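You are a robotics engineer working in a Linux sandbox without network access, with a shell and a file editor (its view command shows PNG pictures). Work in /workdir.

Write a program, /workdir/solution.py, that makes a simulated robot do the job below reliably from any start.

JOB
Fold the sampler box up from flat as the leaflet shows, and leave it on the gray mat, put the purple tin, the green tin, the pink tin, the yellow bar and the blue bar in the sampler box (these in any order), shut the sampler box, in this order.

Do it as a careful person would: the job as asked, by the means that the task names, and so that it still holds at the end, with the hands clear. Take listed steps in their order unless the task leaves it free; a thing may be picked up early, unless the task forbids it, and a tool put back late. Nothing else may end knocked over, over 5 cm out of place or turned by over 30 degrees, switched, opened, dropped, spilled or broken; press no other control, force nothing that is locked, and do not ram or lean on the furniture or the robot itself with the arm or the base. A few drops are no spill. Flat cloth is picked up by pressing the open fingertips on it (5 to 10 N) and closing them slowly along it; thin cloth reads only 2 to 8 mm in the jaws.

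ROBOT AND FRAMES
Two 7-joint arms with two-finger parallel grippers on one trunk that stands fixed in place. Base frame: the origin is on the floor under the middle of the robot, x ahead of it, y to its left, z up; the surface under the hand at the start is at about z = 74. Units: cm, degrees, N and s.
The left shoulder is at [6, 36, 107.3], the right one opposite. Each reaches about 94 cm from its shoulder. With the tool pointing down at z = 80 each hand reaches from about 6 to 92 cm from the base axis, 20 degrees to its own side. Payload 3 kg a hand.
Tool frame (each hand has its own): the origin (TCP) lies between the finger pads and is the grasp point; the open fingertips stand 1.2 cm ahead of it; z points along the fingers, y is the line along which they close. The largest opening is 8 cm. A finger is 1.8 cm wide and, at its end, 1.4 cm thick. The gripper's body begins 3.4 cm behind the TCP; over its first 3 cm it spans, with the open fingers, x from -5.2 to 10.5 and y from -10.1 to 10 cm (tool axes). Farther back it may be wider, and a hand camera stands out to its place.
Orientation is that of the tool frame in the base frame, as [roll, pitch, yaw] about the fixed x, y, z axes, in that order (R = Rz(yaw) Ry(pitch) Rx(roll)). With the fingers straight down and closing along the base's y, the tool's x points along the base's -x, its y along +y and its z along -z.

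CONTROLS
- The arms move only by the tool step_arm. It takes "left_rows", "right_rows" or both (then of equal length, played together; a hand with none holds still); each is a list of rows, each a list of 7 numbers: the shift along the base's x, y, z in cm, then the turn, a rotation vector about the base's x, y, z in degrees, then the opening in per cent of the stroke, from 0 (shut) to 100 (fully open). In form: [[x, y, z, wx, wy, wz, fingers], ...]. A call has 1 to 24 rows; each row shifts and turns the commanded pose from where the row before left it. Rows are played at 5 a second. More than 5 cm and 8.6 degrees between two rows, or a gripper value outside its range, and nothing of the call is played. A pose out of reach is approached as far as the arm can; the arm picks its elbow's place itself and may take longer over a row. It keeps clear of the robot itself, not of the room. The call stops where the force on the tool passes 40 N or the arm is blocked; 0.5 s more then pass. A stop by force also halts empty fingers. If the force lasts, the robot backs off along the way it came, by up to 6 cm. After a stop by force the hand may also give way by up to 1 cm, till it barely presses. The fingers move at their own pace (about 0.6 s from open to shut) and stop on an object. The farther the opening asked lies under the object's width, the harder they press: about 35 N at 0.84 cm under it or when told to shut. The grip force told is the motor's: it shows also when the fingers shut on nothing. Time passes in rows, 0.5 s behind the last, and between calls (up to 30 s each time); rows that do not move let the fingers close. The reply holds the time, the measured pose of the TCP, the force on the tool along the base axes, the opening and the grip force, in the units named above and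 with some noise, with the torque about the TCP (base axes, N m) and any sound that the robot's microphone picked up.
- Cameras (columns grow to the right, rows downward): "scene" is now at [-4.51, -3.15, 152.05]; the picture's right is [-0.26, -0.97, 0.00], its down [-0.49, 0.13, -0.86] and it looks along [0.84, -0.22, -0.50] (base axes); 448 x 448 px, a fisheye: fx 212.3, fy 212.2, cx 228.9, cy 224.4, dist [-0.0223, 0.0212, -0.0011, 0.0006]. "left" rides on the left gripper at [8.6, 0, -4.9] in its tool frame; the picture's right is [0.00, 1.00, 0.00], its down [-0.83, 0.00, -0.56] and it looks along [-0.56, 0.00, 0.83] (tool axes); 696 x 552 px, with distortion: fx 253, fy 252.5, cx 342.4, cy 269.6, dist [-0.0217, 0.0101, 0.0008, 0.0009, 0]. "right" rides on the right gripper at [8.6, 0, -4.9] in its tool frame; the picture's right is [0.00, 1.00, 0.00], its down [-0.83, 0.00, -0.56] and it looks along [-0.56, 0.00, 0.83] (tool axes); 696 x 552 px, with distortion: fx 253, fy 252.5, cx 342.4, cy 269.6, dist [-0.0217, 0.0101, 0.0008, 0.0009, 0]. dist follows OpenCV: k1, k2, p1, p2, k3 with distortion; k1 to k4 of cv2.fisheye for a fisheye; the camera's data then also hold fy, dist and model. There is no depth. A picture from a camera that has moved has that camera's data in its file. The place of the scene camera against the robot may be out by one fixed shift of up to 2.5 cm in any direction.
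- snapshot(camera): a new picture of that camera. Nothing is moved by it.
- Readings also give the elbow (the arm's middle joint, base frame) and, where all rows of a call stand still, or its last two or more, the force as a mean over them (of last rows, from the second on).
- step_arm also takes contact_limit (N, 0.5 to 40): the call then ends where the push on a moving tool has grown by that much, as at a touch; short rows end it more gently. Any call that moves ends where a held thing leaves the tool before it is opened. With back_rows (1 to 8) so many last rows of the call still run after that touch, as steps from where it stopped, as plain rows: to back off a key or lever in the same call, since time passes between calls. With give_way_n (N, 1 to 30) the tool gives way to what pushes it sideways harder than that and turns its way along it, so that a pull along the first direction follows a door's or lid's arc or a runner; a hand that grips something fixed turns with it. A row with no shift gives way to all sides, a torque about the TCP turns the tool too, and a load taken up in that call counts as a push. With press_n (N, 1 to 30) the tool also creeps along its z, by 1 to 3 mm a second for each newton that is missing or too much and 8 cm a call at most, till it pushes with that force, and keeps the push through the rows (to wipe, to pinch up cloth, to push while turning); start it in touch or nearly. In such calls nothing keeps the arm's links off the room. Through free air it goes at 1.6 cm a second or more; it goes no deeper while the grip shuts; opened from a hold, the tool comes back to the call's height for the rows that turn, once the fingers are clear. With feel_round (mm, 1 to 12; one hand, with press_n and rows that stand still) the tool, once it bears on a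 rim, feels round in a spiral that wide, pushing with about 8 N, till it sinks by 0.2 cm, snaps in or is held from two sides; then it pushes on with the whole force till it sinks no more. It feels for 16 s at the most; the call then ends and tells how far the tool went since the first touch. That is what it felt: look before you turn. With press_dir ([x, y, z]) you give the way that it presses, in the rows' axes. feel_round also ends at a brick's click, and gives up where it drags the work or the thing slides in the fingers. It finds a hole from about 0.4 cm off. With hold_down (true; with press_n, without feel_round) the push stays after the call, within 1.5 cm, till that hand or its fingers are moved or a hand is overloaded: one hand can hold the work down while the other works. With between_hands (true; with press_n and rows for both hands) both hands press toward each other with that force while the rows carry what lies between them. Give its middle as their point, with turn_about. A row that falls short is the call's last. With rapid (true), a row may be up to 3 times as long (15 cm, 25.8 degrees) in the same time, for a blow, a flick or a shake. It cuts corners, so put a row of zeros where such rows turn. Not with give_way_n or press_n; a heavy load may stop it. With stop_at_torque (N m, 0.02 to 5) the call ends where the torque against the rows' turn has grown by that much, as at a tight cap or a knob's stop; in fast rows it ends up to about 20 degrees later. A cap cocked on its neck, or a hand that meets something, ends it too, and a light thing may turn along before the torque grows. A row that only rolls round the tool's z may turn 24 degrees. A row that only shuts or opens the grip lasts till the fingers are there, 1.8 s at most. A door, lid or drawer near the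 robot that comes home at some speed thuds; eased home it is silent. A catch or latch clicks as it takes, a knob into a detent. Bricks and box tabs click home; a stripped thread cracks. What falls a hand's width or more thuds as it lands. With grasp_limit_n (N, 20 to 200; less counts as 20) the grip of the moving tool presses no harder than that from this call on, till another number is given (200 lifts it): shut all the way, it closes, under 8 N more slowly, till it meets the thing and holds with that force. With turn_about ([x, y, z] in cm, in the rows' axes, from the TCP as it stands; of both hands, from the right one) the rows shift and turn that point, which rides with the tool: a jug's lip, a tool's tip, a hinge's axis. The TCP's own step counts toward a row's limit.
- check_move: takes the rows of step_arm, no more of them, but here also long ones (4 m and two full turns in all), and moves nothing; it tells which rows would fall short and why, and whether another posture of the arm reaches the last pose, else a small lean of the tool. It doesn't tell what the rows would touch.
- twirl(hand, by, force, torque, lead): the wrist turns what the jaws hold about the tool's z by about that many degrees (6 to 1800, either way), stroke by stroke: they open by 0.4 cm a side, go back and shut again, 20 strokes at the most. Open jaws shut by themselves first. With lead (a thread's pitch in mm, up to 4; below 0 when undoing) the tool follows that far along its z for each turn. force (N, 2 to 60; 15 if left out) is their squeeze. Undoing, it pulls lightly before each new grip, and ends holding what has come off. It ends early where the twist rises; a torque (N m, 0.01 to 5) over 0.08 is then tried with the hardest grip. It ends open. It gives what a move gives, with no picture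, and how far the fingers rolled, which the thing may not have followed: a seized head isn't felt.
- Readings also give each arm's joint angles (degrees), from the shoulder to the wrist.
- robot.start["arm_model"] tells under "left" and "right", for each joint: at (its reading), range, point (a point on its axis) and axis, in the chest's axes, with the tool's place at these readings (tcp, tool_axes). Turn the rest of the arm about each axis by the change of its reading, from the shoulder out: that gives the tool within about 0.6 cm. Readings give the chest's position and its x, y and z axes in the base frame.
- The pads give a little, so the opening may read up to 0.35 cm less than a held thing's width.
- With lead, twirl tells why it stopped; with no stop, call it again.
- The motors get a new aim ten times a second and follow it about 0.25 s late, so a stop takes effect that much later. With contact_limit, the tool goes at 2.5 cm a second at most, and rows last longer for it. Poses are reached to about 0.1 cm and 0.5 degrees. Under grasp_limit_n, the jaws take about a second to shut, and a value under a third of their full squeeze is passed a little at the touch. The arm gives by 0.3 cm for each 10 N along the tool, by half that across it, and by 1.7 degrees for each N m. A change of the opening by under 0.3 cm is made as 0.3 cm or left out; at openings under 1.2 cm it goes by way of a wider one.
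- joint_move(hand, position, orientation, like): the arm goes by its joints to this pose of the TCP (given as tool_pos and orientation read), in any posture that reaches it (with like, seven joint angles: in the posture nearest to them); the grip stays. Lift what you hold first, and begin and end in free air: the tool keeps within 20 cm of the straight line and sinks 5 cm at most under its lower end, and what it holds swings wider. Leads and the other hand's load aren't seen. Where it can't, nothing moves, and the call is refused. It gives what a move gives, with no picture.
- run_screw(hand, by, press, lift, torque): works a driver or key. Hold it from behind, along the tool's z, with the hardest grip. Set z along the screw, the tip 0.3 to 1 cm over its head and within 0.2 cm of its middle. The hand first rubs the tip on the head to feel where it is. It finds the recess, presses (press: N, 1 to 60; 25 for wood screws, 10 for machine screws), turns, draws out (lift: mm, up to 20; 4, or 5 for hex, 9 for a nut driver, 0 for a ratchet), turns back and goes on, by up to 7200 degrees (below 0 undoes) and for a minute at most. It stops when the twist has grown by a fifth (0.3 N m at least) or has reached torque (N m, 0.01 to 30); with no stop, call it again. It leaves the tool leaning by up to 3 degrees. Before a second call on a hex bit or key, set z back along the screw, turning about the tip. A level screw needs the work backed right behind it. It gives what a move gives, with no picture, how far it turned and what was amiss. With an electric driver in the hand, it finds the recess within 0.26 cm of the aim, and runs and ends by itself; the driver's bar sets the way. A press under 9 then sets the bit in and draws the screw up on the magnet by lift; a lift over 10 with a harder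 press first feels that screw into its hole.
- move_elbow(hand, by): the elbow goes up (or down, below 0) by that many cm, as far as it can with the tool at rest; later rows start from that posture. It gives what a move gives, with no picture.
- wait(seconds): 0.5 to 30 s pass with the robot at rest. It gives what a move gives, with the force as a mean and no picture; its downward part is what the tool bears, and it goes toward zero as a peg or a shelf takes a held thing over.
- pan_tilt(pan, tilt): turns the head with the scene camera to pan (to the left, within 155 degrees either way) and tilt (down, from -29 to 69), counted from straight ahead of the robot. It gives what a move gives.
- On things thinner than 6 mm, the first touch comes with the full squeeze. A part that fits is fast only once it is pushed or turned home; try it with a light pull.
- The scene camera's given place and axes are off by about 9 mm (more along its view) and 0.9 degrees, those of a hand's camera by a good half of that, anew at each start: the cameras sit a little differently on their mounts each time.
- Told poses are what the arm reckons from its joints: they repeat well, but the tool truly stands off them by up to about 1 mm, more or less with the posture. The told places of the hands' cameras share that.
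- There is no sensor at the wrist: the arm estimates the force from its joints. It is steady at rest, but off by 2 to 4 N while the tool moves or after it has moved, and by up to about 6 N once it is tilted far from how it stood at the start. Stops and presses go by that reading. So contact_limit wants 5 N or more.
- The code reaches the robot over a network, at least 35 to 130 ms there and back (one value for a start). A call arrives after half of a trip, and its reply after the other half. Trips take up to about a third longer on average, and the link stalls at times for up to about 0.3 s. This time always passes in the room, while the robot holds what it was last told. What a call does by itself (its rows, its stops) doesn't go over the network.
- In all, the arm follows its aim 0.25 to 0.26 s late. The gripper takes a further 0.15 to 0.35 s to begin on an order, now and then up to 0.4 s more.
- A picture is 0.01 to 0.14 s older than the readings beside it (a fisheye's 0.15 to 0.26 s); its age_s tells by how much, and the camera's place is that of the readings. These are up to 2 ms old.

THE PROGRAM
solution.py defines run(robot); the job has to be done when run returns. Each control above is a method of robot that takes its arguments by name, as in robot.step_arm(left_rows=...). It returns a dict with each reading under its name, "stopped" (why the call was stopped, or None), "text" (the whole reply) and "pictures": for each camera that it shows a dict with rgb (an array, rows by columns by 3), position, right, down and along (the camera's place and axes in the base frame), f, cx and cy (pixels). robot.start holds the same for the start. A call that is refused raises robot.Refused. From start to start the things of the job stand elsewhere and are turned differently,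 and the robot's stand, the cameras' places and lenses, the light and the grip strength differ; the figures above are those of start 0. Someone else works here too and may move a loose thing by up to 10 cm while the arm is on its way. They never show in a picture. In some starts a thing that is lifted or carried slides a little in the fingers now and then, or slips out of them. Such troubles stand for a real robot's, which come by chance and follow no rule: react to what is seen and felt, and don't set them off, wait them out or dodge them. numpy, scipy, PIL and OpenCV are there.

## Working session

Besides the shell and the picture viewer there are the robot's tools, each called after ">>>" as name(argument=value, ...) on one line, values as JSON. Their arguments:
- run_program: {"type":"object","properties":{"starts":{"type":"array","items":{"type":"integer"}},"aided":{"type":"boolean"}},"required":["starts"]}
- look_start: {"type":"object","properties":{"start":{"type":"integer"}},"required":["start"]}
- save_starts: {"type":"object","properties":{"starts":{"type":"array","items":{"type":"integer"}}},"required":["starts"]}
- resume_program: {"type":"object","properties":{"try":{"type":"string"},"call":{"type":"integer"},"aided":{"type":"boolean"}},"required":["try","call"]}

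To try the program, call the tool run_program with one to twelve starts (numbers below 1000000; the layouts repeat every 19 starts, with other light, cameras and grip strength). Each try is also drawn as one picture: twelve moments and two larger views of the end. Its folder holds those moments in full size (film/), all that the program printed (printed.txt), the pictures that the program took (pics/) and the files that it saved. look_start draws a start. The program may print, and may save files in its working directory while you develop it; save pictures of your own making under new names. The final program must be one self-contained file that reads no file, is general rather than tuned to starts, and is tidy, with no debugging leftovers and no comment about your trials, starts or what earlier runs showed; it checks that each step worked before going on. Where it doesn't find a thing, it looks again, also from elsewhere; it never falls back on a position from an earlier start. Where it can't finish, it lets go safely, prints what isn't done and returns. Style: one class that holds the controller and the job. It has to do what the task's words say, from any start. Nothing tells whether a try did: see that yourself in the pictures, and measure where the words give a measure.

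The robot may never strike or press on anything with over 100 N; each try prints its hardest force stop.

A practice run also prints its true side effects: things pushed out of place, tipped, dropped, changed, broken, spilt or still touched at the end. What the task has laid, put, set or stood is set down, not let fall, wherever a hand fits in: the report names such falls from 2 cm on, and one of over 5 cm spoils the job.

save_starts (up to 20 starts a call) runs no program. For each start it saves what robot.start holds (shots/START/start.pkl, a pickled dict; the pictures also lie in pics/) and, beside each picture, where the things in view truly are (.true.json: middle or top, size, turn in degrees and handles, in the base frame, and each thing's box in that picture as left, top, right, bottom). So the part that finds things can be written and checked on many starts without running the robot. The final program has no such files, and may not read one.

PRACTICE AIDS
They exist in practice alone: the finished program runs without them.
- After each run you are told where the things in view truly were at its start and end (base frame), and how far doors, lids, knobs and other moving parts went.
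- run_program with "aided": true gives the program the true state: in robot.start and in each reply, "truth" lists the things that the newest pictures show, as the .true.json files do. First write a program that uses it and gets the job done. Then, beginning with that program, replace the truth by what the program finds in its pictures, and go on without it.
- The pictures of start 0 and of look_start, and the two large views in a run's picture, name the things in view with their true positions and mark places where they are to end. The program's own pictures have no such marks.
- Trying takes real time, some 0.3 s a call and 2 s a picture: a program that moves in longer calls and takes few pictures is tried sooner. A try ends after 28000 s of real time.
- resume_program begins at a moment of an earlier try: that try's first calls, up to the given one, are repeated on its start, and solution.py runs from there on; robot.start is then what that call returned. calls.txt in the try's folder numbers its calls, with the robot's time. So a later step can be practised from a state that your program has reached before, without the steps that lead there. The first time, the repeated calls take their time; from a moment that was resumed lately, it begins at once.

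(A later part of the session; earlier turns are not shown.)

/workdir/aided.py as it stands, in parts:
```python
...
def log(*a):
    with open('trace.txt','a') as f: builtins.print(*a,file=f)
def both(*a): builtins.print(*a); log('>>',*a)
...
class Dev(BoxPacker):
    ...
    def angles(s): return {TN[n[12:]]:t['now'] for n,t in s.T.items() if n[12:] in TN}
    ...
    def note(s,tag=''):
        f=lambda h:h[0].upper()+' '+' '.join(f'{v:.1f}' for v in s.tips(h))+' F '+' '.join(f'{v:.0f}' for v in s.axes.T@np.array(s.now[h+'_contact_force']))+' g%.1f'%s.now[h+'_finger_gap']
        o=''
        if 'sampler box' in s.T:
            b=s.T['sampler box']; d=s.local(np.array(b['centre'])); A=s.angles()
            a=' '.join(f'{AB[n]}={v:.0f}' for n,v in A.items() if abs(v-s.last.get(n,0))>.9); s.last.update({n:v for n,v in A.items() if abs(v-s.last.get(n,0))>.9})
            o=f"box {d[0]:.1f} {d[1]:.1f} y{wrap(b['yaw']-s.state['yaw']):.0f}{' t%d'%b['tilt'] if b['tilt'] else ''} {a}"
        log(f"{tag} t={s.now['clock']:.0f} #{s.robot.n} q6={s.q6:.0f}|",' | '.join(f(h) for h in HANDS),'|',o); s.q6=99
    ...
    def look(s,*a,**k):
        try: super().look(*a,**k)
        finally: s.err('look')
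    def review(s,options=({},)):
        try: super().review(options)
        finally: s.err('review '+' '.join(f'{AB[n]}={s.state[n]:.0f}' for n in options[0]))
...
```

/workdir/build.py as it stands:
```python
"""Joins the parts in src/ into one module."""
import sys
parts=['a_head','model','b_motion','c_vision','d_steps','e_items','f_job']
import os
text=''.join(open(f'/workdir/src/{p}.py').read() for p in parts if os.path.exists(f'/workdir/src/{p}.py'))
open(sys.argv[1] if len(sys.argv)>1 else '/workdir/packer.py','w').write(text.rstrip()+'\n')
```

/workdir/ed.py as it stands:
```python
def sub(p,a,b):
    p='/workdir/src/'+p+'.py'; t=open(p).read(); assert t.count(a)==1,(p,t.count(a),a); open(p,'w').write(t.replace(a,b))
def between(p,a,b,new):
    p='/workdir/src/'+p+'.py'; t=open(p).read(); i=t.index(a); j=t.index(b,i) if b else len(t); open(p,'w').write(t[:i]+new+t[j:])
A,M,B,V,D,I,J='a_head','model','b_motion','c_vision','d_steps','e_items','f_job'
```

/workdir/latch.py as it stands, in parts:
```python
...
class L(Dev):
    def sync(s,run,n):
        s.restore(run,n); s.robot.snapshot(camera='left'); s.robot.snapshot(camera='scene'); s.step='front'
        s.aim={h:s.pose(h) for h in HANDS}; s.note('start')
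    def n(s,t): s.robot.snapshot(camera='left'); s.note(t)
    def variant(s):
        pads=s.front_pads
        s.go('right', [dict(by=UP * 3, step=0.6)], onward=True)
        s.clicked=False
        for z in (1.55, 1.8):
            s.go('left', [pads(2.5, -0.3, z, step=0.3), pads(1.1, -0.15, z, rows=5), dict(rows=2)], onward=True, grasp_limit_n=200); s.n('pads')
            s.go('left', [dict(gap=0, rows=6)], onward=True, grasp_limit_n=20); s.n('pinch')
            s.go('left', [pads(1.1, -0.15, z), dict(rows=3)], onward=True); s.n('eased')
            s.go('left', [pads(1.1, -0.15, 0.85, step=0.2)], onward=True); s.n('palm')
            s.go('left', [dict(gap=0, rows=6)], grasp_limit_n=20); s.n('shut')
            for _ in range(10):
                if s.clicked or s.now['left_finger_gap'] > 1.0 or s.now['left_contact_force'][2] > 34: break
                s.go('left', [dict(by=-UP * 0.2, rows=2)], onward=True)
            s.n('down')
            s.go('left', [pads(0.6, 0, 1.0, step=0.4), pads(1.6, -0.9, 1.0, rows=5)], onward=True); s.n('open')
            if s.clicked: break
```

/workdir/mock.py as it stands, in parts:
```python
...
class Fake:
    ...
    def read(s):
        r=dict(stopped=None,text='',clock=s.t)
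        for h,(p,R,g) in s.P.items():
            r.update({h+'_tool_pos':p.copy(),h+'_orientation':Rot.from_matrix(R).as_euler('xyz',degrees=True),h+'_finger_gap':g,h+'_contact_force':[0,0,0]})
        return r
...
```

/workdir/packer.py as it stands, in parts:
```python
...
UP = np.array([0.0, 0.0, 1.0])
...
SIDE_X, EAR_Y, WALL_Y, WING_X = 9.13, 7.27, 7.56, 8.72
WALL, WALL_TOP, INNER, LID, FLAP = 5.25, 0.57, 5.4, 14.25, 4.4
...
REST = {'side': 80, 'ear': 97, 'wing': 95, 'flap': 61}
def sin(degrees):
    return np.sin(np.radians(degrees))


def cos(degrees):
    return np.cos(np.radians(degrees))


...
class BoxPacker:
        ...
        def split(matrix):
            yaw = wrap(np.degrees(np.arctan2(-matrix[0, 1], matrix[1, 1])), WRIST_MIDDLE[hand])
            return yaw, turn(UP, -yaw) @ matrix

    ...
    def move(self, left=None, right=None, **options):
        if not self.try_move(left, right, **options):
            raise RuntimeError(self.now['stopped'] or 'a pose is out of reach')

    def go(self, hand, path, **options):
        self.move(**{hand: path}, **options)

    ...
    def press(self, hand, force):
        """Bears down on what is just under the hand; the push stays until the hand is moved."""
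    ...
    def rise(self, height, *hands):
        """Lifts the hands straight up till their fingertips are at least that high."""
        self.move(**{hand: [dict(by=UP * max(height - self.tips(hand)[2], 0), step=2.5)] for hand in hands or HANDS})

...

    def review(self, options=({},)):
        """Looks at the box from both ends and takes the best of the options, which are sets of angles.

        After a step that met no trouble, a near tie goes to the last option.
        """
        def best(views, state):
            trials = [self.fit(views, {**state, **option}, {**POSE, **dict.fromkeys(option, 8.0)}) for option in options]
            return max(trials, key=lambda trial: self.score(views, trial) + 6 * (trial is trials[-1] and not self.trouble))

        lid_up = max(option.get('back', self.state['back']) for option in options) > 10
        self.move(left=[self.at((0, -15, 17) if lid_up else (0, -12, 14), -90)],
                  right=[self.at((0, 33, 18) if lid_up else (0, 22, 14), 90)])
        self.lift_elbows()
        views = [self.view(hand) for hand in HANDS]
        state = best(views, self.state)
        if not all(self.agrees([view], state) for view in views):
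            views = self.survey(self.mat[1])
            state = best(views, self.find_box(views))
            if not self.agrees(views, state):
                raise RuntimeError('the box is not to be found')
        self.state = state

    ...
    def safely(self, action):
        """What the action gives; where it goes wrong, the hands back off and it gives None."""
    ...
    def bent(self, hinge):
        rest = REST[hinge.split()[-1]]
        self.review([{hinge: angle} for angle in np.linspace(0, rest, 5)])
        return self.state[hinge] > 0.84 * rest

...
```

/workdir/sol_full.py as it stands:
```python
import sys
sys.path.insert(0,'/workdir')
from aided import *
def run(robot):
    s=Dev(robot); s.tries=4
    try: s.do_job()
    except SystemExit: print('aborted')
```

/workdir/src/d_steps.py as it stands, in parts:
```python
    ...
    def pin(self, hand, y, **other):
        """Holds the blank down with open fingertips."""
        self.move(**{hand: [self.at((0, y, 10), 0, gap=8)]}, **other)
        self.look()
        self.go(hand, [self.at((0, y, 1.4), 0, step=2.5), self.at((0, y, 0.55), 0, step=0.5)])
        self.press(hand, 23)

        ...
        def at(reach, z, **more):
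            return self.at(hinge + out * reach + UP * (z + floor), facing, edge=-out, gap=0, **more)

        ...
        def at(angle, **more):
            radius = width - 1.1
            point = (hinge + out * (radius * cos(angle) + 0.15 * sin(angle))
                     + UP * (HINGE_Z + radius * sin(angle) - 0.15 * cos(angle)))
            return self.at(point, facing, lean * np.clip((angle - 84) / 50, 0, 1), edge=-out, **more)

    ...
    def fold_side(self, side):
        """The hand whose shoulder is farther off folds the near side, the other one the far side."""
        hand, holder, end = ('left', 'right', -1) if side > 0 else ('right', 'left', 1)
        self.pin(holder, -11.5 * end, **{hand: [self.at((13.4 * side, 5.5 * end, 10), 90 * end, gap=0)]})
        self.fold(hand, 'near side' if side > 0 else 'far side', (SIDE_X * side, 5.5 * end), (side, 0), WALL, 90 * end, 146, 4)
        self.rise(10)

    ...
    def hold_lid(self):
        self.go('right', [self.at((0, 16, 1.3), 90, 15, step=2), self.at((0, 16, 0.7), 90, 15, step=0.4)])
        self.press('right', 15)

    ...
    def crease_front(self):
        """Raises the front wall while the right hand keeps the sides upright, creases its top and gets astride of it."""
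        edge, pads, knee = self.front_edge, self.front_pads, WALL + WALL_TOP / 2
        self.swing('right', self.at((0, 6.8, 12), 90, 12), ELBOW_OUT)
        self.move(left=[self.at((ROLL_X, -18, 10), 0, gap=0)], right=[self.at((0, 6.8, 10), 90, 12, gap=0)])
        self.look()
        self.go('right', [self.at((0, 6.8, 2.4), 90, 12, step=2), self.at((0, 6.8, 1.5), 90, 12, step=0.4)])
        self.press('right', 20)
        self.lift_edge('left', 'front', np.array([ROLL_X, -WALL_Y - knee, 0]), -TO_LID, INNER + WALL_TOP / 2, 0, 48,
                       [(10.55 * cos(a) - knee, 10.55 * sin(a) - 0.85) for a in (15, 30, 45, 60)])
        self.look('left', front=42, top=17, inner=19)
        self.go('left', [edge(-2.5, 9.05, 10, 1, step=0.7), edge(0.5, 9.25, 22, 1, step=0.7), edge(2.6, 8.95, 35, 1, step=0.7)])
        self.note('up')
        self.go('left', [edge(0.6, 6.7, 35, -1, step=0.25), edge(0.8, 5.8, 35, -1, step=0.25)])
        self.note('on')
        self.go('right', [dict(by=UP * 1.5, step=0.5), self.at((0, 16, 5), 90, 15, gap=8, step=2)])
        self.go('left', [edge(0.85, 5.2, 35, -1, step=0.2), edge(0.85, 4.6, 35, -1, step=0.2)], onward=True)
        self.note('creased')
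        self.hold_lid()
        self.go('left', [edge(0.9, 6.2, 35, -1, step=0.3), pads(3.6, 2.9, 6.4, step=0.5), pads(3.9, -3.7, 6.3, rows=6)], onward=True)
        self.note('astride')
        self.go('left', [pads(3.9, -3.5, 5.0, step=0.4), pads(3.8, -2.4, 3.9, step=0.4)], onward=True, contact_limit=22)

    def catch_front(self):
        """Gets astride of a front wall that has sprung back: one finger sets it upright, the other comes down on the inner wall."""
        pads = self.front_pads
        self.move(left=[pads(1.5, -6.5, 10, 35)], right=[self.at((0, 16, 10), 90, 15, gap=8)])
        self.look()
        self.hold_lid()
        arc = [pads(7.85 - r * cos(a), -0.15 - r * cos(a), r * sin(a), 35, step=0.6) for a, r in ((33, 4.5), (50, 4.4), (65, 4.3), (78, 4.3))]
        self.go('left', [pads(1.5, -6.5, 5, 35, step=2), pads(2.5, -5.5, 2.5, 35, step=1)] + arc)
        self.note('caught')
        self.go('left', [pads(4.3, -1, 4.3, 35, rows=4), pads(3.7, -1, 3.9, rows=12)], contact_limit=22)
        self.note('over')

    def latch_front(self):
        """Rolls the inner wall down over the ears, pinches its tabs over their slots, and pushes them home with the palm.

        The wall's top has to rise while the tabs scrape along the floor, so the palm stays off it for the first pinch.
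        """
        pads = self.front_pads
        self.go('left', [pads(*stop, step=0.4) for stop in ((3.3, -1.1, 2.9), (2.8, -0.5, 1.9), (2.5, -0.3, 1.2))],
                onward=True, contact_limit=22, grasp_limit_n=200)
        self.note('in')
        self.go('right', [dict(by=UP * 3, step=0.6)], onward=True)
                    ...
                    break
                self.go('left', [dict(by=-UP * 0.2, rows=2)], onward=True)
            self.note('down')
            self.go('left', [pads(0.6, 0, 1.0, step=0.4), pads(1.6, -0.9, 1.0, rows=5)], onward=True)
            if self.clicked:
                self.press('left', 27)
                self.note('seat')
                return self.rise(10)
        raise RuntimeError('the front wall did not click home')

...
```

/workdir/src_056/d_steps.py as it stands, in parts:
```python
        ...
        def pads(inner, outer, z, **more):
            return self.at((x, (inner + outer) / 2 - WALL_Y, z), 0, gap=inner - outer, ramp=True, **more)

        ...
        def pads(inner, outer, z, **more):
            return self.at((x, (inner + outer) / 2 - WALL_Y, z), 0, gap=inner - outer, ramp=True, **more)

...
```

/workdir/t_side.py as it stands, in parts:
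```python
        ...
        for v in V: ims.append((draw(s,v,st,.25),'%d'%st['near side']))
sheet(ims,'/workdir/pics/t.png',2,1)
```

>>> resume_program(try="073_start111", call=159, aided=true)

```text
start 111: the program ran to its end; ended at 375 s after 93 calls; force stops 0; side effects: none; picture: runs/075_start111/film.png
truly, at the start (base frame, cm): sampler box middle [60.3, -7.4, 74.2], turned -164.0 degrees; gray mat top [67.1, -6.0, 74.0], turned -90.0 degrees; purple tin middle [73.9, 38.8, 75.9], turned -10.0 degrees; sampler box inside top [60.4, -7.5, 74.3], turned -164.0 degrees; green tin middle [72.3, 29.9, 75.9], turned -10.0 degrees; pink tin middle [70.7, 21.1, 75.9], turned -10.0 degrees; yellow bar middle [65.7, 36.2, 75.9], turned -10.0 degrees; blue bar middle [63.9, 26.3, 75.9], turned -10.0 degrees; sampler box back wall middle [63.1, -17.2, 74.2], turned to -0.0 degrees (shut 90.0, open 0.0); sampler box left back ear middle [74.3, -14.0, 74.2], turned to 0.0 degrees (shut 90.0, open 0.0); sampler box lid middle [65.7, -26.6, 74.2], turned to 0.0 degrees (shut 90.0, open 0.0); sampler box right back ear middle [51.7, -20.3, 74.2], turned to 0.0 degrees (shut 90.0, open 0.0); sampler box left side middle [71.7, -4.2, 74.2], turned to -0.0 degrees (shut 90.0, open 0.0); sampler box right side middle [49.0, -10.5, 74.2], turned to 0.0 degrees (shut 90.0, open 0.0); sampler box left lid wing middle [76.1, -24.1, 74.2], turned to 0.0 degrees (shut 90.0, open 0.0); sampler box right lid wing middle [55.4, -29.8, 74.2], turned to 0.0 degrees (shut 90.0, open 0.0)
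truly, at the end (base frame, cm): sampler box middle [60.4, -9.9, 74.2], turned -178.0 degrees; gray mat top [67.1, -6.0, 74.0], turned -90.0 degrees; sampler box inside top [60.4, -10.1, 74.3], turned -178.0 degrees; pink tin middle [70.7, 21.1, 75.9], turned -10.0 degrees; blue bar middle [63.9, 26.3, 75.9], turned -10.0 degrees; sampler box right front ear middle [53.9, -2.9, 76.8], turned to 89.6 degrees (shut 90.0, open 0.0); sampler box inner wall middle [60.2, -3.0, 76.9], turned to 98.1 degrees (shut 90.0, open 0.0); sampler box front wall middle [60.2, -2.4, 76.8], turned to 89.5 degrees (shut 90.0, open 0.0); sampler box lid middle [61.2, -29.9, 74.2], turned to 0.0 degrees (shut 90.0, open 0.0); sampler box back wall middle [60.8, -20.1, 74.2], turned to -0.0 degrees (shut 90.0, open 0.0); sampler box wall top middle [60.2, -2.6, 79.5], turned to 81.0 degrees (shut 90.0, open 0.0); sampler box right side middle [51.3, -10.3, 76.8], turned to 88.8 degrees (shut 90.0, open 0.0); sampler box right back ear middle [54.4, -17.2, 76.8], turned to 94.3 degrees (shut 90.0, open 0.0); sampler box left back ear middle [67.0, -16.8, 76.8], turned to 92.8 degrees (shut 90.0, open 0.0); sampler box right lid wing middle [50.5, -30.6, 74.2], turned to 0.4 degrees (shut 90.0, open 0.0); sampler box left front ear middle [66.4, -2.4, 76.8], turned to 89.6 degrees (shut 90.0, open 0.0)
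truly, parts that move: sampler box back wall turns from 90 (shut) to 0 (open) degrees: -0 at the start, -4.8 to 0.3 on the way, -0 at the end; sampler box left back ear turns from 90 (shut) to 0 (open) degrees: 0 at the start, -10.5 to 172 on the way, 92.8 at the end; sampler box lid turns from 90 (shut) to 0 (open) degrees: 0 at the start, -2 to 1.8 on the way, 0 at the end; sampler box right back ear turns from 90 (shut) to 0 (open) degrees: 0 at the start, -12.3 to 172 on the way, 94.3 at the end; sampler box left side turns from 90 (shut) to 0 (open) degrees: -0 at the start, -0 to 141 on the way, 87.5 at the end; sampler box right side turns from 90 (shut) to 0 (open) degrees: 0 at the start, -0.1 to 141.9 on the way, 88.8 at the end; sampler box left lid wing turns from 90 (shut) to 0 (open) degrees: 0 at the start, 0 to 0.1 on the way, 0.1 at the end; sampler box right lid wing turns from 90 (shut) to 0 (open) degrees: 0 at the start, 0 to 0.4 on the way, 0.4 at the end
start t=249 #2 q6=99| L 5.9 -6| L 5.9 -6.4 1.1 F -1 0 -2 g2.8 | box 0.1 -0.1 y0 fBE=94 nBE=95 fS=88 nS=89 IW=65 WT=91 FW=89 nFE=90 fFE=90
pinch 1.0 -0.7 1.1 0 t=254 #7 | L 5.7 -7.1 1.3 F -4 6 -0 g1.7 | box -0.1 -0.3 y0 BW=-1 LID=2 IW=88 WT=81
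pinch 1.0 -0.7 1.1 0.2 t=261 #| L 5.7 -7.2 1.2 F -0 4 -1 g0.8 | box -0.1 0.1 y-1 IW=109 WT=71 FW=90
pinch 1.0 -0.7 1.1 -0.2 t=270 | L 5.8 -7.4 1.2 F -2 0 -0 g0.8 | box -0.0 -0.2 y-0 
pinch 1.0 -0.7 0.9 0 t=278 #25| L 5.7 -7.3 1.1 F -3 4 0 g0.8 | box 0.0 0.0 y0 LID=1
pinch 1.0 -0.7 0.9 0.2 t=286 #| L 5.7 -7.1 1.1 F 0 3 0 g0.8 | box 0.0 0.2 y-0 
pinch 1.0 -0.7 0.9 -0.2 t=295 | L 5.7 -7.4 1.1 F -3 -2 2 g0.8 | box -0.0 -0.1 y-0 
pinch 1.1 -0.15 1.55 0 t=305 #| L 5.8 -7.1 1.6 F -2 -2 -1 g0.8 | box -0.0 0.2 y0 BW=-0
pinch 1.1 -0.15 1.55 0.2 t=317| L 5.8 -7.1 1.5 F -2 -1 -2 g0.8 | box -0.0 0.2 y0 
pinch 1.1 -0.15 1.55 -0.2 t=32| L 5.8 -7.0 1.5 F -1 -2 -1 g0.8 | box 0.1 0.3 y0 
pinch 1.1 -0.15 1.1 0 t=332 #6| L 5.7 -7.0 1.1 F -1 -1 -2 g0.8 | box -0.0 0.3 y0 
pinch 1.1 -0.15 1.1 0.2 t=340 | L 5.8 -7.0 1.1 F -0 -0 0 g0.8 | box -0.0 0.3 y0 IW=108 WT=72
pinch 1.1 -0.15 1.1 -0.2 t=348| L 5.7 -6.9 1.1 F 0 -1 -2 g0.8 | box 0.1 0.3 y-0 nBE=94
pinch 1.1 -0.15 0.85 0 t=356 #| L 5.7 -6.9 1.1 F 0 -2 4 g1.3 | box -0.2 0.3 y1 t6 BW=-3 LID=-2 IW=103
pinch 1.1 -0.15 0.85 0.2 t=364| L 5.7 -6.9 1.1 F -1 -4 6 g1.2 | box -0.3 0.3 y1 t8 BW=-4 IW=106
pinch 1.1 -0.15 0.85 -0.2 t=37| L 5.7 -6.8 1.1 F -1 -1 3 g0.8 | box -0.1 0.5 y-0 BW=-0 fBE=93 LID=0 IW=105 WT=76
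```

```bash
cd /workdir && cat > solution.py <<'EOF'
import sys
sys.path.insert(0,'/workdir')
from latch import *
def run(robot):
    s=L(robot); s.sync('073_start111',55); pads=s.front_pads; z=1.4; s.clicked=False
    s.go('right', [dict(by=UP * 3, step=0.6)], onward=True)
    s.go('left',[pads(2.5,-.3,z,step=.3),pads(1.1,-.15,z,rows=5),dict(rows=2)],onward=True,grasp_limit_n=200)
    s.go('left',[dict(gap=0,rows=6)],onward=True,grasp_limit_n=20); s.n('pinch')
    for _ in range(14):
        if s.clicked or s.now['left_contact_force'][2] > 34: break
        s.go('left', [dict(by=-UP * 0.2, rows=2)], onward=True); s.n('push')
    print('\n'.join(l[:12]+l[l.find('| L'):l.find('| R')]+l[l.find('| box'):] for l in open('trace.txt').read().splitlines()))
EOF
```

```text
(no output)
```

>>> resume_program(try="073_start111", call=159, aided=true)

```text
start 111: the program ran to its end; ended at 261 s after 16 calls; force stops 0; side effects: sampler front is still touched; sampler inner is still touched; picture: runs/076_start111/film.png
truly, at the start (base frame, cm): sampler box middle [60.3, -7.4, 74.2], turned -164.0 degrees; gray mat top [67.1, -6.0, 74.0], turned -90.0 degrees; purple tin middle [73.9, 38.8, 75.9], turned -10.0 degrees; sampler box inside top [60.4, -7.5, 74.3], turned -164.0 degrees; green tin middle [72.3, 29.9, 75.9], turned -10.0 degrees; pink tin middle [70.7, 21.1, 75.9], turned -10.0 degrees; yellow bar middle [65.7, 36.2, 75.9], turned -10.0 degrees; blue bar middle [63.9, 26.3, 75.9], turned -10.0 degrees; sampler box back wall middle [63.1, -17.2, 74.2], turned to -0.0 degrees (shut 90.0, open 0.0); sampler box left back ear middle [74.3, -14.0, 74.2], turned to 0.0 degrees (shut 90.0, open 0.0); sampler box lid middle [65.7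, -26.6, 74.2], turned to 0.0 degrees (shut 90.0, open 0.0); sampler box right back ear middle [51.7, -20.3, 74.2], turned to 0.0 degrees (shut 90.0, open 0.0); sampler box left side middle [71.7, -4.2, 74.2], turned to -0.0 degrees (shut 90.0, open 0.0); sampler box right side middle [49.0, -10.5, 74.2], turned to 0.0 degrees (shut 90.0, open 0.0); sampler box left lid wing middle [76.1, -24.1, 74.2], turned to 0.0 degrees (shut 90.0, open 0.0); sampler box right lid wing middle [55.4, -29.8, 74.2], turned to 0.0 degrees (shut 90.0, open 0.0)
truly, at the end (base frame, cm): sampler box middle [59.9, -9.4, 74.2], turned -180.0 degrees; gray mat top [67.1, -6.0, 74.0], turned -90.0 degrees; sampler box inside top [59.9, -9.5, 74.3], turned -180.0 degrees; pink tin middle [70.7, 21.1, 75.9], turned -10.0 degrees; blue bar middle [63.9, 26.3, 75.9], turned -10.0 degrees; sampler box right front ear middle [53.6, -2.1, 76.8], turned to 89.6 degrees (shut 90.0, open 0.0); sampler box lid middle [60.0, -29.3, 74.2], turned to 0.0 degrees (shut 90.0, open 0.0); sampler box front wall middle [59.8, -1.8, 76.8], turned to 90.0 degrees (shut 90.0, open 0.0); sampler box inner wall middle [59.8, -2.3, 76.9], turned to 97.2 degrees (shut 90.0, open 0.0); sampler box wall top middle [59.8, -2.1, 79.4], turned to 83.2 degrees (shut 90.0, open 0.0); sampler box back wall middle [59.9, -19.6, 74.2], turned to -0.0 degrees (shut 90.0, open 0.0); sampler box right side middle [50.7, -9.4, 76.8], turned to 88.9 degrees (shut 90.0, open 0.0); sampler box left back ear middle [66.2, -16.4, 76.8], turned to 93.5 degrees (shut 90.0, open 0.0); sampler box right back ear middle [53.6, -16.4, 76.8], turned to 95.2 degrees (shut 90.0, open 0.0); sampler box left front ear middle [66.1, -2.0,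 76.8], turned to 89.6 degrees (shut 90.0, open 0.0); sampler box right lid wing middle [49.2, -29.7, 74.2], turned to 0.1 degrees (shut 90.0, open 0.0)
truly, parts that move: sampler box back wall turns from 90 (shut) to 0 (open) degrees: -0 at the start, -0.1 to 1.2 on the way, -0 at the end; sampler box left back ear turns from 90 (shut) to 0 (open) degrees: 0 at the start, 0 to 93.8 on the way, 93.5 at the end; sampler box lid turns from 90 (shut) to 0 (open) degrees: 0 at the start, 0 to 0.2 on the way, 0 at the end; sampler box right back ear turns from 90 (shut) to 0 (open) degrees: 0 at the start, 0 to 95.4 on the way, 95.2 at the end; sampler box left side turns from 90 (shut) to 0 (open) degrees: -0 at the start, -0 to -0 on the way, -0 at the end; sampler box right side turns from 90 (shut) to 0 (open) degrees: 0 at the start, 0 to 89.2 on the way, 88.9 at the end; sampler box left lid wing turns from 90 (shut) to 0 (open) degrees: 0 at the start, 0 to 0.1 on the way, 0.1 at the end; sampler box right lid wing turns from 90 (shut) to 0 (open) degrees: 0 at the start, 0 to 0.1 on the way, 0.1 at the end
start t=249 | L 5.9 -6.4 1.1 F -1 0 -2 g2.8 | box 0.1 -0.1 y0 fBE=94 nBE=95 fS=88 nS=89 IW=65 WT=91 FW=89 nFE=90 fFE=90
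pinch t=256 | L 5.7 -7.1 1.4 F 0 -1 -0 g0.8 | box 0.0 0.2 y-1 IW=107 WT=73 FW=90
push t=257 #| L 5.7 -7.1 1.2 F -0 -2 -2 g0.8 | box 0.0 0.2 y-1 
push t=258 #| L 5.7 -7.1 1.2 F 2 -1 1 g0.8 | box 0.0 0.2 y-1 
push t=259 #| L 5.7 -7.1 1.2 F 3 -3 5 g0.8 | box 0.0 0.2 y-1 IW=106 WT=74
push t=260 #| L 5.7 -7.0 1.1 F 4 -2 9 g0.8 | box -0.1 0.3 y-1 IW=102 WT=78
  SOUND t=26k
push t=261 #| L 5.7 -7.0 1.0 F 3 -4 12 g0.8 | box -0.1 0.3 y-1 IW=97 WT=83
```

```bash
cd /workdir && cp -r src src_072 && python3 - <<'EOF'
from ed import *
t=open('/workdir/src/d_steps.py').read()
a=t.index('        """Rolls the inner wall down over the ears'); b=t.index("        raise RuntimeError('the front wall did not click home')")
new='''        """Rolls the inner wall down over the ears, pinches its tabs over their slots, pushes them home and seats it with the palm.

        The wall's top has to rise while the tabs scrape along the floor, so the palm stays off it till they are home.
        """
        pads = self.front_pads
        self.go('left', [pads(*stop, step=0.4) for stop in ((3.3, -1.1, 2.9), (2.8, -0.5, 1.9), (2.5, -0.3, 1.2))],
                onward=True, contact_limit=22, grasp_limit_n=200)
        self.note('in')
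        self.go('right', [dict(by=UP * 3, step=0.6)], onward=True)
        self.clicked = False
        for z in (1.4, 1.6, 1.8, 1.4, 1.6):
            self.go('left', [pads(2.5, -0.3, z, step=0.3), pads(1.1, -0.15, z, rows=5), dict(rows=2)], onward=True, grasp_limit_n=200)
            self.go('left', [dict(gap=0, rows=6)], onward=True, grasp_limit_n=20)
            self.note('pads')
            for _ in range(12):
                if self.clicked or self.now['left_finger_gap'] > 0.95 or self.now['left_contact_force'][2] > 30:
                    break
                self.go('left', [dict(by=-UP * 0.2, rows=2)], onward=True)
            self.note('down')
            self.go('left', [pads(0.6, 0, z - 0.3, step=0.4), pads(1.6, -0.9, z - 0.3, rows=5)], onward=True)
            if self.clicked:
                self.go('left', [pads(1.6, -0.9, 0.9, step=0.3)], onward=True)
                self.press('left', 27)
                self.note('seat')
                return self.rise(10)
'''
open('/workdir/src/d_steps.py','w').write(t[:a]+new+t[b:])
sub(D,"self.pin(holder, -11.5 * end, **{hand: [self.at((13.4 * side, 5.5 * end, 10), 90 * end, gap=0)]})","self.pin(holder, -11.9 * end, **{hand: [self.at((13.4 * side, 5.9 * end, 10), 90 * end, gap=0)]})")
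sub(D,"(SIDE_X * side, 5.5 * end), (side, 0), WALL","(SIDE_X * side, 5.9 * end), (side, 0), WALL")
sub(V,'''    def review(self, options=({},)):
        """Looks at the box from both ends and takes the best of the options, which are sets of angles.
''','''    def review(self, options=({},), x=0):
        """Looks at the box from both ends, the left hand from `x`, and takes the best of the options, which are sets of angles.
''')
sub(V,"self.at((0, -15, 17) if lid_up else (0, -12, 14), -90)","self.at((x, -15, 17) if lid_up else (x, -12, 14), -90)")
sub(J,'''        rest = REST[hinge.split()[-1]]
        self.review([{hinge: angle} for angle in np.linspace(0, rest, 5)])
''','''        """The near side is looked at from outside: from inside it shows against the table, whose wood looks like card."""
        rest = REST[hinge.split()[-1]]
        self.review([{hinge: angle} for angle in np.linspace(0, rest, 5)], 18 if hinge == 'near side' else 0)
''')
EOF
sed -i 's/def review(s,options=({},)):/def review(s,options=({},),x=0):/; s/try: super().review(options)/try: super().review(options,x)/' aided.py
python3 build.py
cat > solution.py <<'EOF'
import sys
sys.path.insert(0,'/workdir')
from latch import *
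class C(L):
    def catch_front(self):
        pads = self.front_pads
        self.move(left=[pads(1.5, -6.5, 10, 35)], right=[self.at((0, 16, 10), 90, 15, gap=8)])
        self.look()
        self.hold_lid()
        arc = [pads(7.85 - r * cos(a), -0.15 - r * cos(a), r * sin(a), 35, step=0.6) for a, r in ((33, 4.5), (50, 4.4), (65, 4.3), (78, 4.3), (88, 4.3))]
        self.go('left', [pads(1.5, -6.5, 5, 35, step=2), pads(2.5, -5.5, 2.5, 35, step=1)] + arc)
        self.n('caught')
        self.go('left', [pads(4.6, -.3, 4.3, 35, rows=4), pads(3.7, -.3, 3.9, rows=12)], contact_limit=22)
        self.n('over')
        self.go('left', [pads(3.3, -.3, 2.9, step=.4)], contact_limit=22, onward=True)
        self.n('further')
def run(robot):
    s=C(robot); s.sync('073_start111',57); s.safely(lambda:(s.catch_front(),s.latch_front()))
    print('\n'.join(l[:12]+l[l.find('| L'):l.find('| R')]+l[l.find('| box'):] for l in open('trace.txt').read().splitlines()))
EOF
```

```text
(no output)
```

>>> resume_program(try="073_start111", call=176, aided=true)

```text
start 111: the program ran to its end; ended at 314 s after 29 calls; force stops 1, the hardest at 40 N; side effects: none; picture: runs/077_start111/film.png
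truly, at the start (base frame, cm): sampler box middle [60.3, -7.4, 74.2], turned -164.0 degrees; gray mat top [67.1, -6.0, 74.0], turned -90.0 degrees; purple tin middle [73.9, 38.8, 75.9], turned -10.0 degrees; sampler box inside top [60.4, -7.5, 74.3], turned -164.0 degrees; green tin middle [72.3, 29.9, 75.9], turned -10.0 degrees; pink tin middle [70.7, 21.1, 75.9], turned -10.0 degrees; yellow bar middle [65.7, 36.2, 75.9], turned -10.0 degrees; blue bar middle [63.9, 26.3, 75.9], turned -10.0 degrees; sampler box back wall middle [63.1, -17.2, 74.2], turned to -0.0 degrees (shut 90.0, open 0.0); sampler box left back ear middle [74.3, -14.0, 74.2], turned to 0.0 degrees (shut 90.0, open 0.0); sampler box lid middle [65.7, -26.6, 74.2], turned to 0.0 degrees (shut 90.0, open 0.0); sampler box right back ear middle [51.7, -20.3, 74.2], turned to 0.0 degrees (shut 90.0, open 0.0); sampler box left side middle [71.7, -4.2, 74.2], turned to -0.0 degrees (shut 90.0, open 0.0); sampler box right side middle [49.0, -10.5, 74.2], turned to 0.0 degrees (shut 90.0, open 0.0); sampler box left lid wing middle [76.1, -24.1, 74.2], turned to 0.0 degrees (shut 90.0, open 0.0); sampler box right lid wing middle [55.4, -29.8, 74.2], turned to 0.0 degrees (shut 90.0, open 0.0)
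truly, at the end (base frame, cm): sampler box middle [59.9, -9.4, 74.2], turned -180.0 degrees; purple tin middle [73.9, 38.8, 75.9], turned -10.0 degrees; sampler box inside top [59.9, -9.6, 74.3], turned -180.0 degrees; green tin middle [72.3, 29.9, 75.9], turned -10.0 degrees; pink tin middle [70.7, 21.1, 75.9], turned -10.0 degrees; yellow bar middle [65.7, 36.2, 75.9], turned -10.0 degrees; blue bar middle [63.9, 26.3, 75.9], turned -10.0 degrees; sampler box right front ear middle [53.7, -2.2, 76.8], turned to 89.6 degrees (shut 90.0, open 0.0); sampler box wall top middle [59.9, -2.1, 79.4], turned to 88.7 degrees (shut 90.0, open 0.0); sampler box inner wall middle [59.9, -2.5, 76.8], turned to 90.5 degrees (shut 90.0, open 0.0); sampler box front wall middle [59.9, -1.8, 76.8], turned to 89.5 degrees (shut 90.0, open 0.0); sampler box right side middle [50.8, -9.4, 76.8], turned to 89.2 degrees (shut 90.0, open 0.0); sampler box lid middle [60.0, -29.4, 74.2], turned to 0.0 degrees (shut 90.0, open 0.0); sampler box back wall middle [59.9, -19.6, 74.2], turned to -0.0 degrees (shut 90.0, open 0.0); sampler box left back ear middle [66.2, -16.5, 76.8], turned to 93.4 degrees (shut 90.0, open 0.0); sampler box left front ear middle [66.1, -2.1, 76.8], turned to 89.6 degrees (shut 90.0, open 0.0)
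truly, parts that move: sampler box back wall turns from 90 (shut) to 0 (open) degrees: -0 at the start, -0.2 to 0.8 on the way, -0 at the end; sampler box left back ear turns from 90 (shut) to 0 (open) degrees: 0 at the start, 0 to 93.5 on the way, 93.4 at the end; sampler box lid turns from 90 (shut) to 0 (open) degrees: 0 at the start, 0 to 0.2 on the way, 0 at the end; sampler box right back ear turns from 90 (shut) to 0 (open) degrees: 0 at the start, 0 to 95.1 on the way, 95.1 at the end; sampler box left side turns from 90 (shut) to 0 (open) degrees: -0 at the start, -0 to -0 on the way, -0 at the end; sampler box right side turns from 90 (shut) to 0 (open) degrees: 0 at the start, 0 to 89.2 on the way, 89.2 at the end; sampler box left lid wing turns from 90 (shut) to 0 (open) degrees: 0 at the start, 0 to 0.1 on the way, 0.1 at the end; sampler box right lid wing turns from 90 (shut) to 0 (open) degrees: 0 at the start, 0 to 0.1 on the way, 0.1 at the end
start t=275 | L 0.1 -12.1 14.1 F -3 -0 -2 g2.4 | box 0.0 0.0 y0 fBE=94 nBE=95 fS=88 nS=88 IW=101 WT=73 FW=89 nFE=90 fFE=90
  look L2 31 
caught t=287| L 5.8 -4.7 6.6 F -1 -4 -2 g8.0 | box 0.1 -0.1 y1 nS=82 IW=50 WT=44 FW=86 nFE=103
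over t=291 #| L 5.8 -5.8 3.9 F -0 -4 -0 g4.0 | box 0.1 -0.1 y1 nS=85 IW=68 WT=53 FW=89 nFE=91
further t=29| L 5.9 -6.0 3.0 F -1 -2 0 g3.6 | box 0.1 -0.1 y1 nS=87 IW=76 WT=60 nFE=90
in t=295 #15| L 5.9 -6.4 1.2 F -1 0 -1 g2.8 | box 0.1 -0.1 y1 nS=88 IW=91 WT=66
pads t=301 #| L 5.8 -6.9 1.4 F -1 -2 -1 g0.8 | box 0.2 0.3 y-0 nS=88 IW=107 WT=73
  SOUND t=30k
down t=307 #| L 5.7 -6.8 1.0 F 1 -2 14 g0.8 | box 0.1 0.4 y-0 IW=97 WT=84
seat t=313 #| L 5.7 -6.9 0.9 F 8 -7 26 g2.5 | box 0.2 0.1 y-0 IW=90 WT=89 FW=90
```

```bash
cd /workdir && python3 - <<'EOF'
from ed import *
sub(D,"for a, r in ((33, 4.5), (50, 4.4), (65, 4.3), (78, 4.3))]","\n               for a, r in ((33, 4.5), (50, 4.4), (65, 4.3), (78, 4.3), (88, 4.3))]")
sub(D,"35, step=0.6) \n","35, step=0.6)\n")
sub(D,"[pads(4.3, -1, 4.3, 35, rows=4), pads(3.7, -1, 3.9, rows=12)], contact_limit=22)","[pads(4.6, -0.3, 4.3, 35, rows=4), pads(3.7, -0.3, 3.9, rows=12), pads(3.3, -0.3, 2.9, step=0.4)], contact_limit=22)")
sub(D,"self.go('left', [pads(3.9, -3.5, 5.0, step=0.4), pads(3.8, -2.4, 3.9, step=0.4)], onward=True, contact_limit=22)","self.go('left', [pads(*stop, step=0.4) for stop in ((3.9, -3.5, 5.0), (3.8, -2.4, 3.9), (3.3, -1.1, 2.9))], onward=True, contact_limit=22)")
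sub(D,"""[pads(*stop, step=0.4) for stop in ((3.3, -1.1, 2.9), (2.8, -0.5, 1.9), (2.5, -0.3, 1.2))],
                onward=True, contact_limit=22, grasp_limit_n=200)""","""[pads(2.8, -0.4, 1.9, step=0.4), pads(2.5, -0.3, 1.2, step=0.4)], onward=True, contact_limit=22)""")
EOF
grep -n "grasp_limit_n" src/d_steps.py | cut -c1-170; sed -n '/def catch_front/,/def latch_front/p' src/d_steps.py
```

```text
107:        self.go(holder, [clamp(9.5, 3, gap=0, rows=5), clamp(9.3, 3, rows=2)], grasp_limit_n=20)
182:            self.go('left', [pads(2.5, -0.3, z, step=0.3), pads(1.1, -0.15, z, rows=5), dict(rows=2)], onward=True, grasp_limit_n=200)
183:            self.go('left', [dict(gap=0, rows=6)], onward=True, grasp_limit_n=20)
227:        self.go('left', [dict(gap=0, rows=7)], grasp_limit_n=25)
267:                      right=[self.under_lid(slope - 2, -1), self.under_lid(slope + 1, step=1.5)], grasp_limit_n=200)
274:            self.move(left=[hold(-15, 16, gap=3.5)], right=[on_lid(-35, 12.6, gap=0)], grasp_limit_n=200)
    def catch_front(self):
        """Gets astride of a front wall that has sprung back: one finger sets it upright, the other comes down on the inner wall."""
        pads = self.front_pads
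        self.move(left=[pads(1.5, -6.5, 10, 35)], right=[self.at((0, 16, 10), 90, 15, gap=8)])
        self.look()
        self.hold_lid()
        arc = [pads(7.85 - r * cos(a), -0.15 - r * cos(a), r * sin(a), 35, step=0.6)
               for a, r in ((33, 4.5), (50, 4.4), (65, 4.3), (78, 4.3), (88, 4.3))]
        self.go('left', [pads(1.5, -6.5, 5, 35, step=2), pads(2.5, -5.5, 2.5, 35, step=1)] + arc)
        self.note('caught')
        self.go('left', [pads(4.6, -0.3, 4.3, 35, rows=4), pads(3.7, -0.3, 3.9, rows=12), pads(3.3, -0.3, 2.9, step=0.4)], contact_limit=22)
        self.note('over')

    def latch_front(self):
```

```bash
cd /workdir && python3 - <<'EOF'
from ed import *
sub(D,"self.go('left', [pads(*stop, step=0.4) for stop in ((3.9, -3.5, 5.0), (3.8, -2.4, 3.9), (3.3, -1.1, 2.9))], onward=True, contact_limit=22)","self.go('left', [pads(3.9, -3.5, 5.0, step=0.4), pads(3.8, -2.4, 3.9, step=0.4)], onward=True, contact_limit=22)")
sub(D,"""[pads(2.8, -0.4, 1.9, step=0.4), pads(2.5, -0.3, 1.2, step=0.4)], onward=True, contact_limit=22)""","""[pads(*stop, step=0.4) for stop in ((3.3, -1.1, 2.9), (2.8, -0.5, 1.9), (2.5, -0.3, 1.2))],
                onward=True, contact_limit=22, grasp_limit_n=200)""")
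EOF
python3 build.py; cat > solution.py <<'EOF'
import sys
sys.path.insert(0,'/workdir')
from latch import *
def run(robot):
    s=L(robot); s.sync('073_start111',61); s.safely(lambda:(s.catch_front(),s.latch_front()))
    print('\n'.join(l[:12]+l[l.find('| L'):l.find('| R')]+l[l.find('| box'):] for l in open('trace.txt').read().splitlines()))
EOF
```

```text
(no output)
```

>>> resume_program(try="073_start111", call=190, aided=true)

```text
start 111: the program ran to its end; ended at 337 s after 25 calls; force stops 0; side effects: none; picture: runs/078_start111/film.png
truly, at the start (base frame, cm): sampler box middle [60.3, -7.4, 74.2], turned -164.0 degrees; gray mat top [67.1, -6.0, 74.0], turned -90.0 degrees; purple tin middle [73.9, 38.8, 75.9], turned -10.0 degrees; sampler box inside top [60.4, -7.5, 74.3], turned -164.0 degrees; green tin middle [72.3, 29.9, 75.9], turned -10.0 degrees; pink tin middle [70.7, 21.1, 75.9], turned -10.0 degrees; yellow bar middle [65.7, 36.2, 75.9], turned -10.0 degrees; blue bar middle [63.9, 26.3, 75.9], turned -10.0 degrees; sampler box back wall middle [63.1, -17.2, 74.2], turned to -0.0 degrees (shut 90.0, open 0.0); sampler box left back ear middle [74.3, -14.0, 74.2], turned to 0.0 degrees (shut 90.0, open 0.0); sampler box lid middle [65.7, -26.6, 74.2], turned to 0.0 degrees (shut 90.0, open 0.0); sampler box right back ear middle [51.7, -20.3, 74.2], turned to 0.0 degrees (shut 90.0, open 0.0); sampler box left side middle [71.7, -4.2, 74.2], turned to -0.0 degrees (shut 90.0, open 0.0); sampler box right side middle [49.0, -10.5, 74.2], turned to 0.0 degrees (shut 90.0, open 0.0); sampler box left lid wing middle [76.1, -24.1, 74.2], turned to 0.0 degrees (shut 90.0, open 0.0); sampler box right lid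 wing middle [55.4, -29.8, 74.2], turned to 0.0 degrees (shut 90.0, open 0.0)
truly, at the end (base frame, cm): sampler box middle [60.1, -9.9, 74.2], turned -179.0 degrees; gray mat top [67.1, -6.0, 74.0], turned -90.0 degrees; purple tin middle [73.9, 38.8, 75.9], turned -10.0 degrees; sampler box inside top [60.1, -10.0, 74.3], turned -179.0 degrees; green tin middle [72.3, 29.9, 75.9], turned -10.0 degrees; pink tin middle [70.7, 21.1, 75.9], turned -10.0 degrees; yellow bar middle [65.7, 36.2, 75.9], turned -10.0 degrees; blue bar middle [63.9, 26.3, 75.9], turned -10.0 degrees; sampler box right front ear middle [53.8, -2.7, 76.8], turned to 89.6 degrees (shut 90.0, open 0.0); sampler box wall top middle [60.0, -2.6, 79.4], turned to 89.0 degrees (shut 90.0, open 0.0); sampler box inner wall middle [60.0, -2.9, 76.8], turned to 90.2 degrees (shut 90.0, open 0.0); sampler box front wall middle [60.0, -2.3, 76.8], turned to 89.5 degrees (shut 90.0, open 0.0); sampler box right side middle [50.9, -10.0, 76.8], turned to 89.2 degrees (shut 90.0, open 0.0); sampler box lid middle [60.4, -29.8, 74.2], turned to 0.0 degrees (shut 90.0, open 0.0); sampler box back wall middle [60.2, -20.1, 74.2], turned to -0.0 degrees (shut 90.0, open 0.0); sampler box left back ear middle [66.5, -16.9, 76.8], turned to 93.3 degrees (shut 90.0, open 0.0)
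truly, parts that move: sampler box back wall turns from 90 (shut) to 0 (open) degrees: -0 at the start, -0.4 to 0.7 on the way, -0 at the end; sampler box left back ear turns from 90 (shut) to 0 (open) degrees: 0 at the start, 0 to 93.5 on the way, 93.3 at the end; sampler box lid turns from 90 (shut) to 0 (open) degrees: 0 at the start, -0.1 to 0.2 on the way, 0 at the end; sampler box right back ear turns from 90 (shut) to 0 (open) degrees: 0 at the start, 0 to 95.1 on the way, 94.9 at the end; sampler box left side turns from 90 (shut) to 0 (open) degrees: -0 at the start, -0 to -0 on the way, -0 at the end; sampler box right side turns from 90 (shut) to 0 (open) degrees: 0 at the start, 0 to 91.1 on the way, 89.2 at the end; sampler box left lid wing turns from 90 (shut) to 0 (open) degrees: 0 at the start, 0 to 0.1 on the way, 0.1 at the end; sampler box right lid wing turns from 90 (shut) to 0 (open) degrees: 0 at the start, 0 to 0.1 on the way, 0.1 at the end
start t=300 | L -0.1 -12.5 14.0 F -1 -1 -0 g4.3 | box 0.2 0.1 y0 fBE=93 nBE=95 fS=88 nS=82 IW=57 WT=52 FW=51 nFE=87 fFE=87
  look L2 319
caught t=312| L 5.7 -4.6 6.6 F -1 -2 -1 g8.0 | box 0.1 0.1 y0 IW=51 WT=43 FW=86 nFE=98
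over t=316 #| L 5.9 -6.0 3.0 F -0 -2 -1 g3.5 | box 0.1 0.1 y0 nS=86 IW=80 WT=58 FW=88 nFE=89
in t=318 #11| L 5.8 -6.3 1.1 F -1 -2 -1 g2.8 | box 0.1 0.1 y0 nS=88 IW=93 WT=65
pads t=324 #| L 5.8 -7.0 1.4 F -0 -1 -1 g0.8 | box 0.0 0.2 y0 nS=88 IW=108 WT=72 FW=90
  SOUND t=33k
down t=330 #| L 5.7 -6.9 1.0 F 3 -4 16 g0.8 | box 0.0 0.3 y0 IW=97 WT=84
seat t=336 #| L 5.7 -6.9 0.9 F 6 -5 26 g2.5 | box 0.0 0.1 y0 IW=90 WT=89 nFE=91
```

```bash
cd /workdir && cp sol_full.py solution.py
```

```text
(no output)
```

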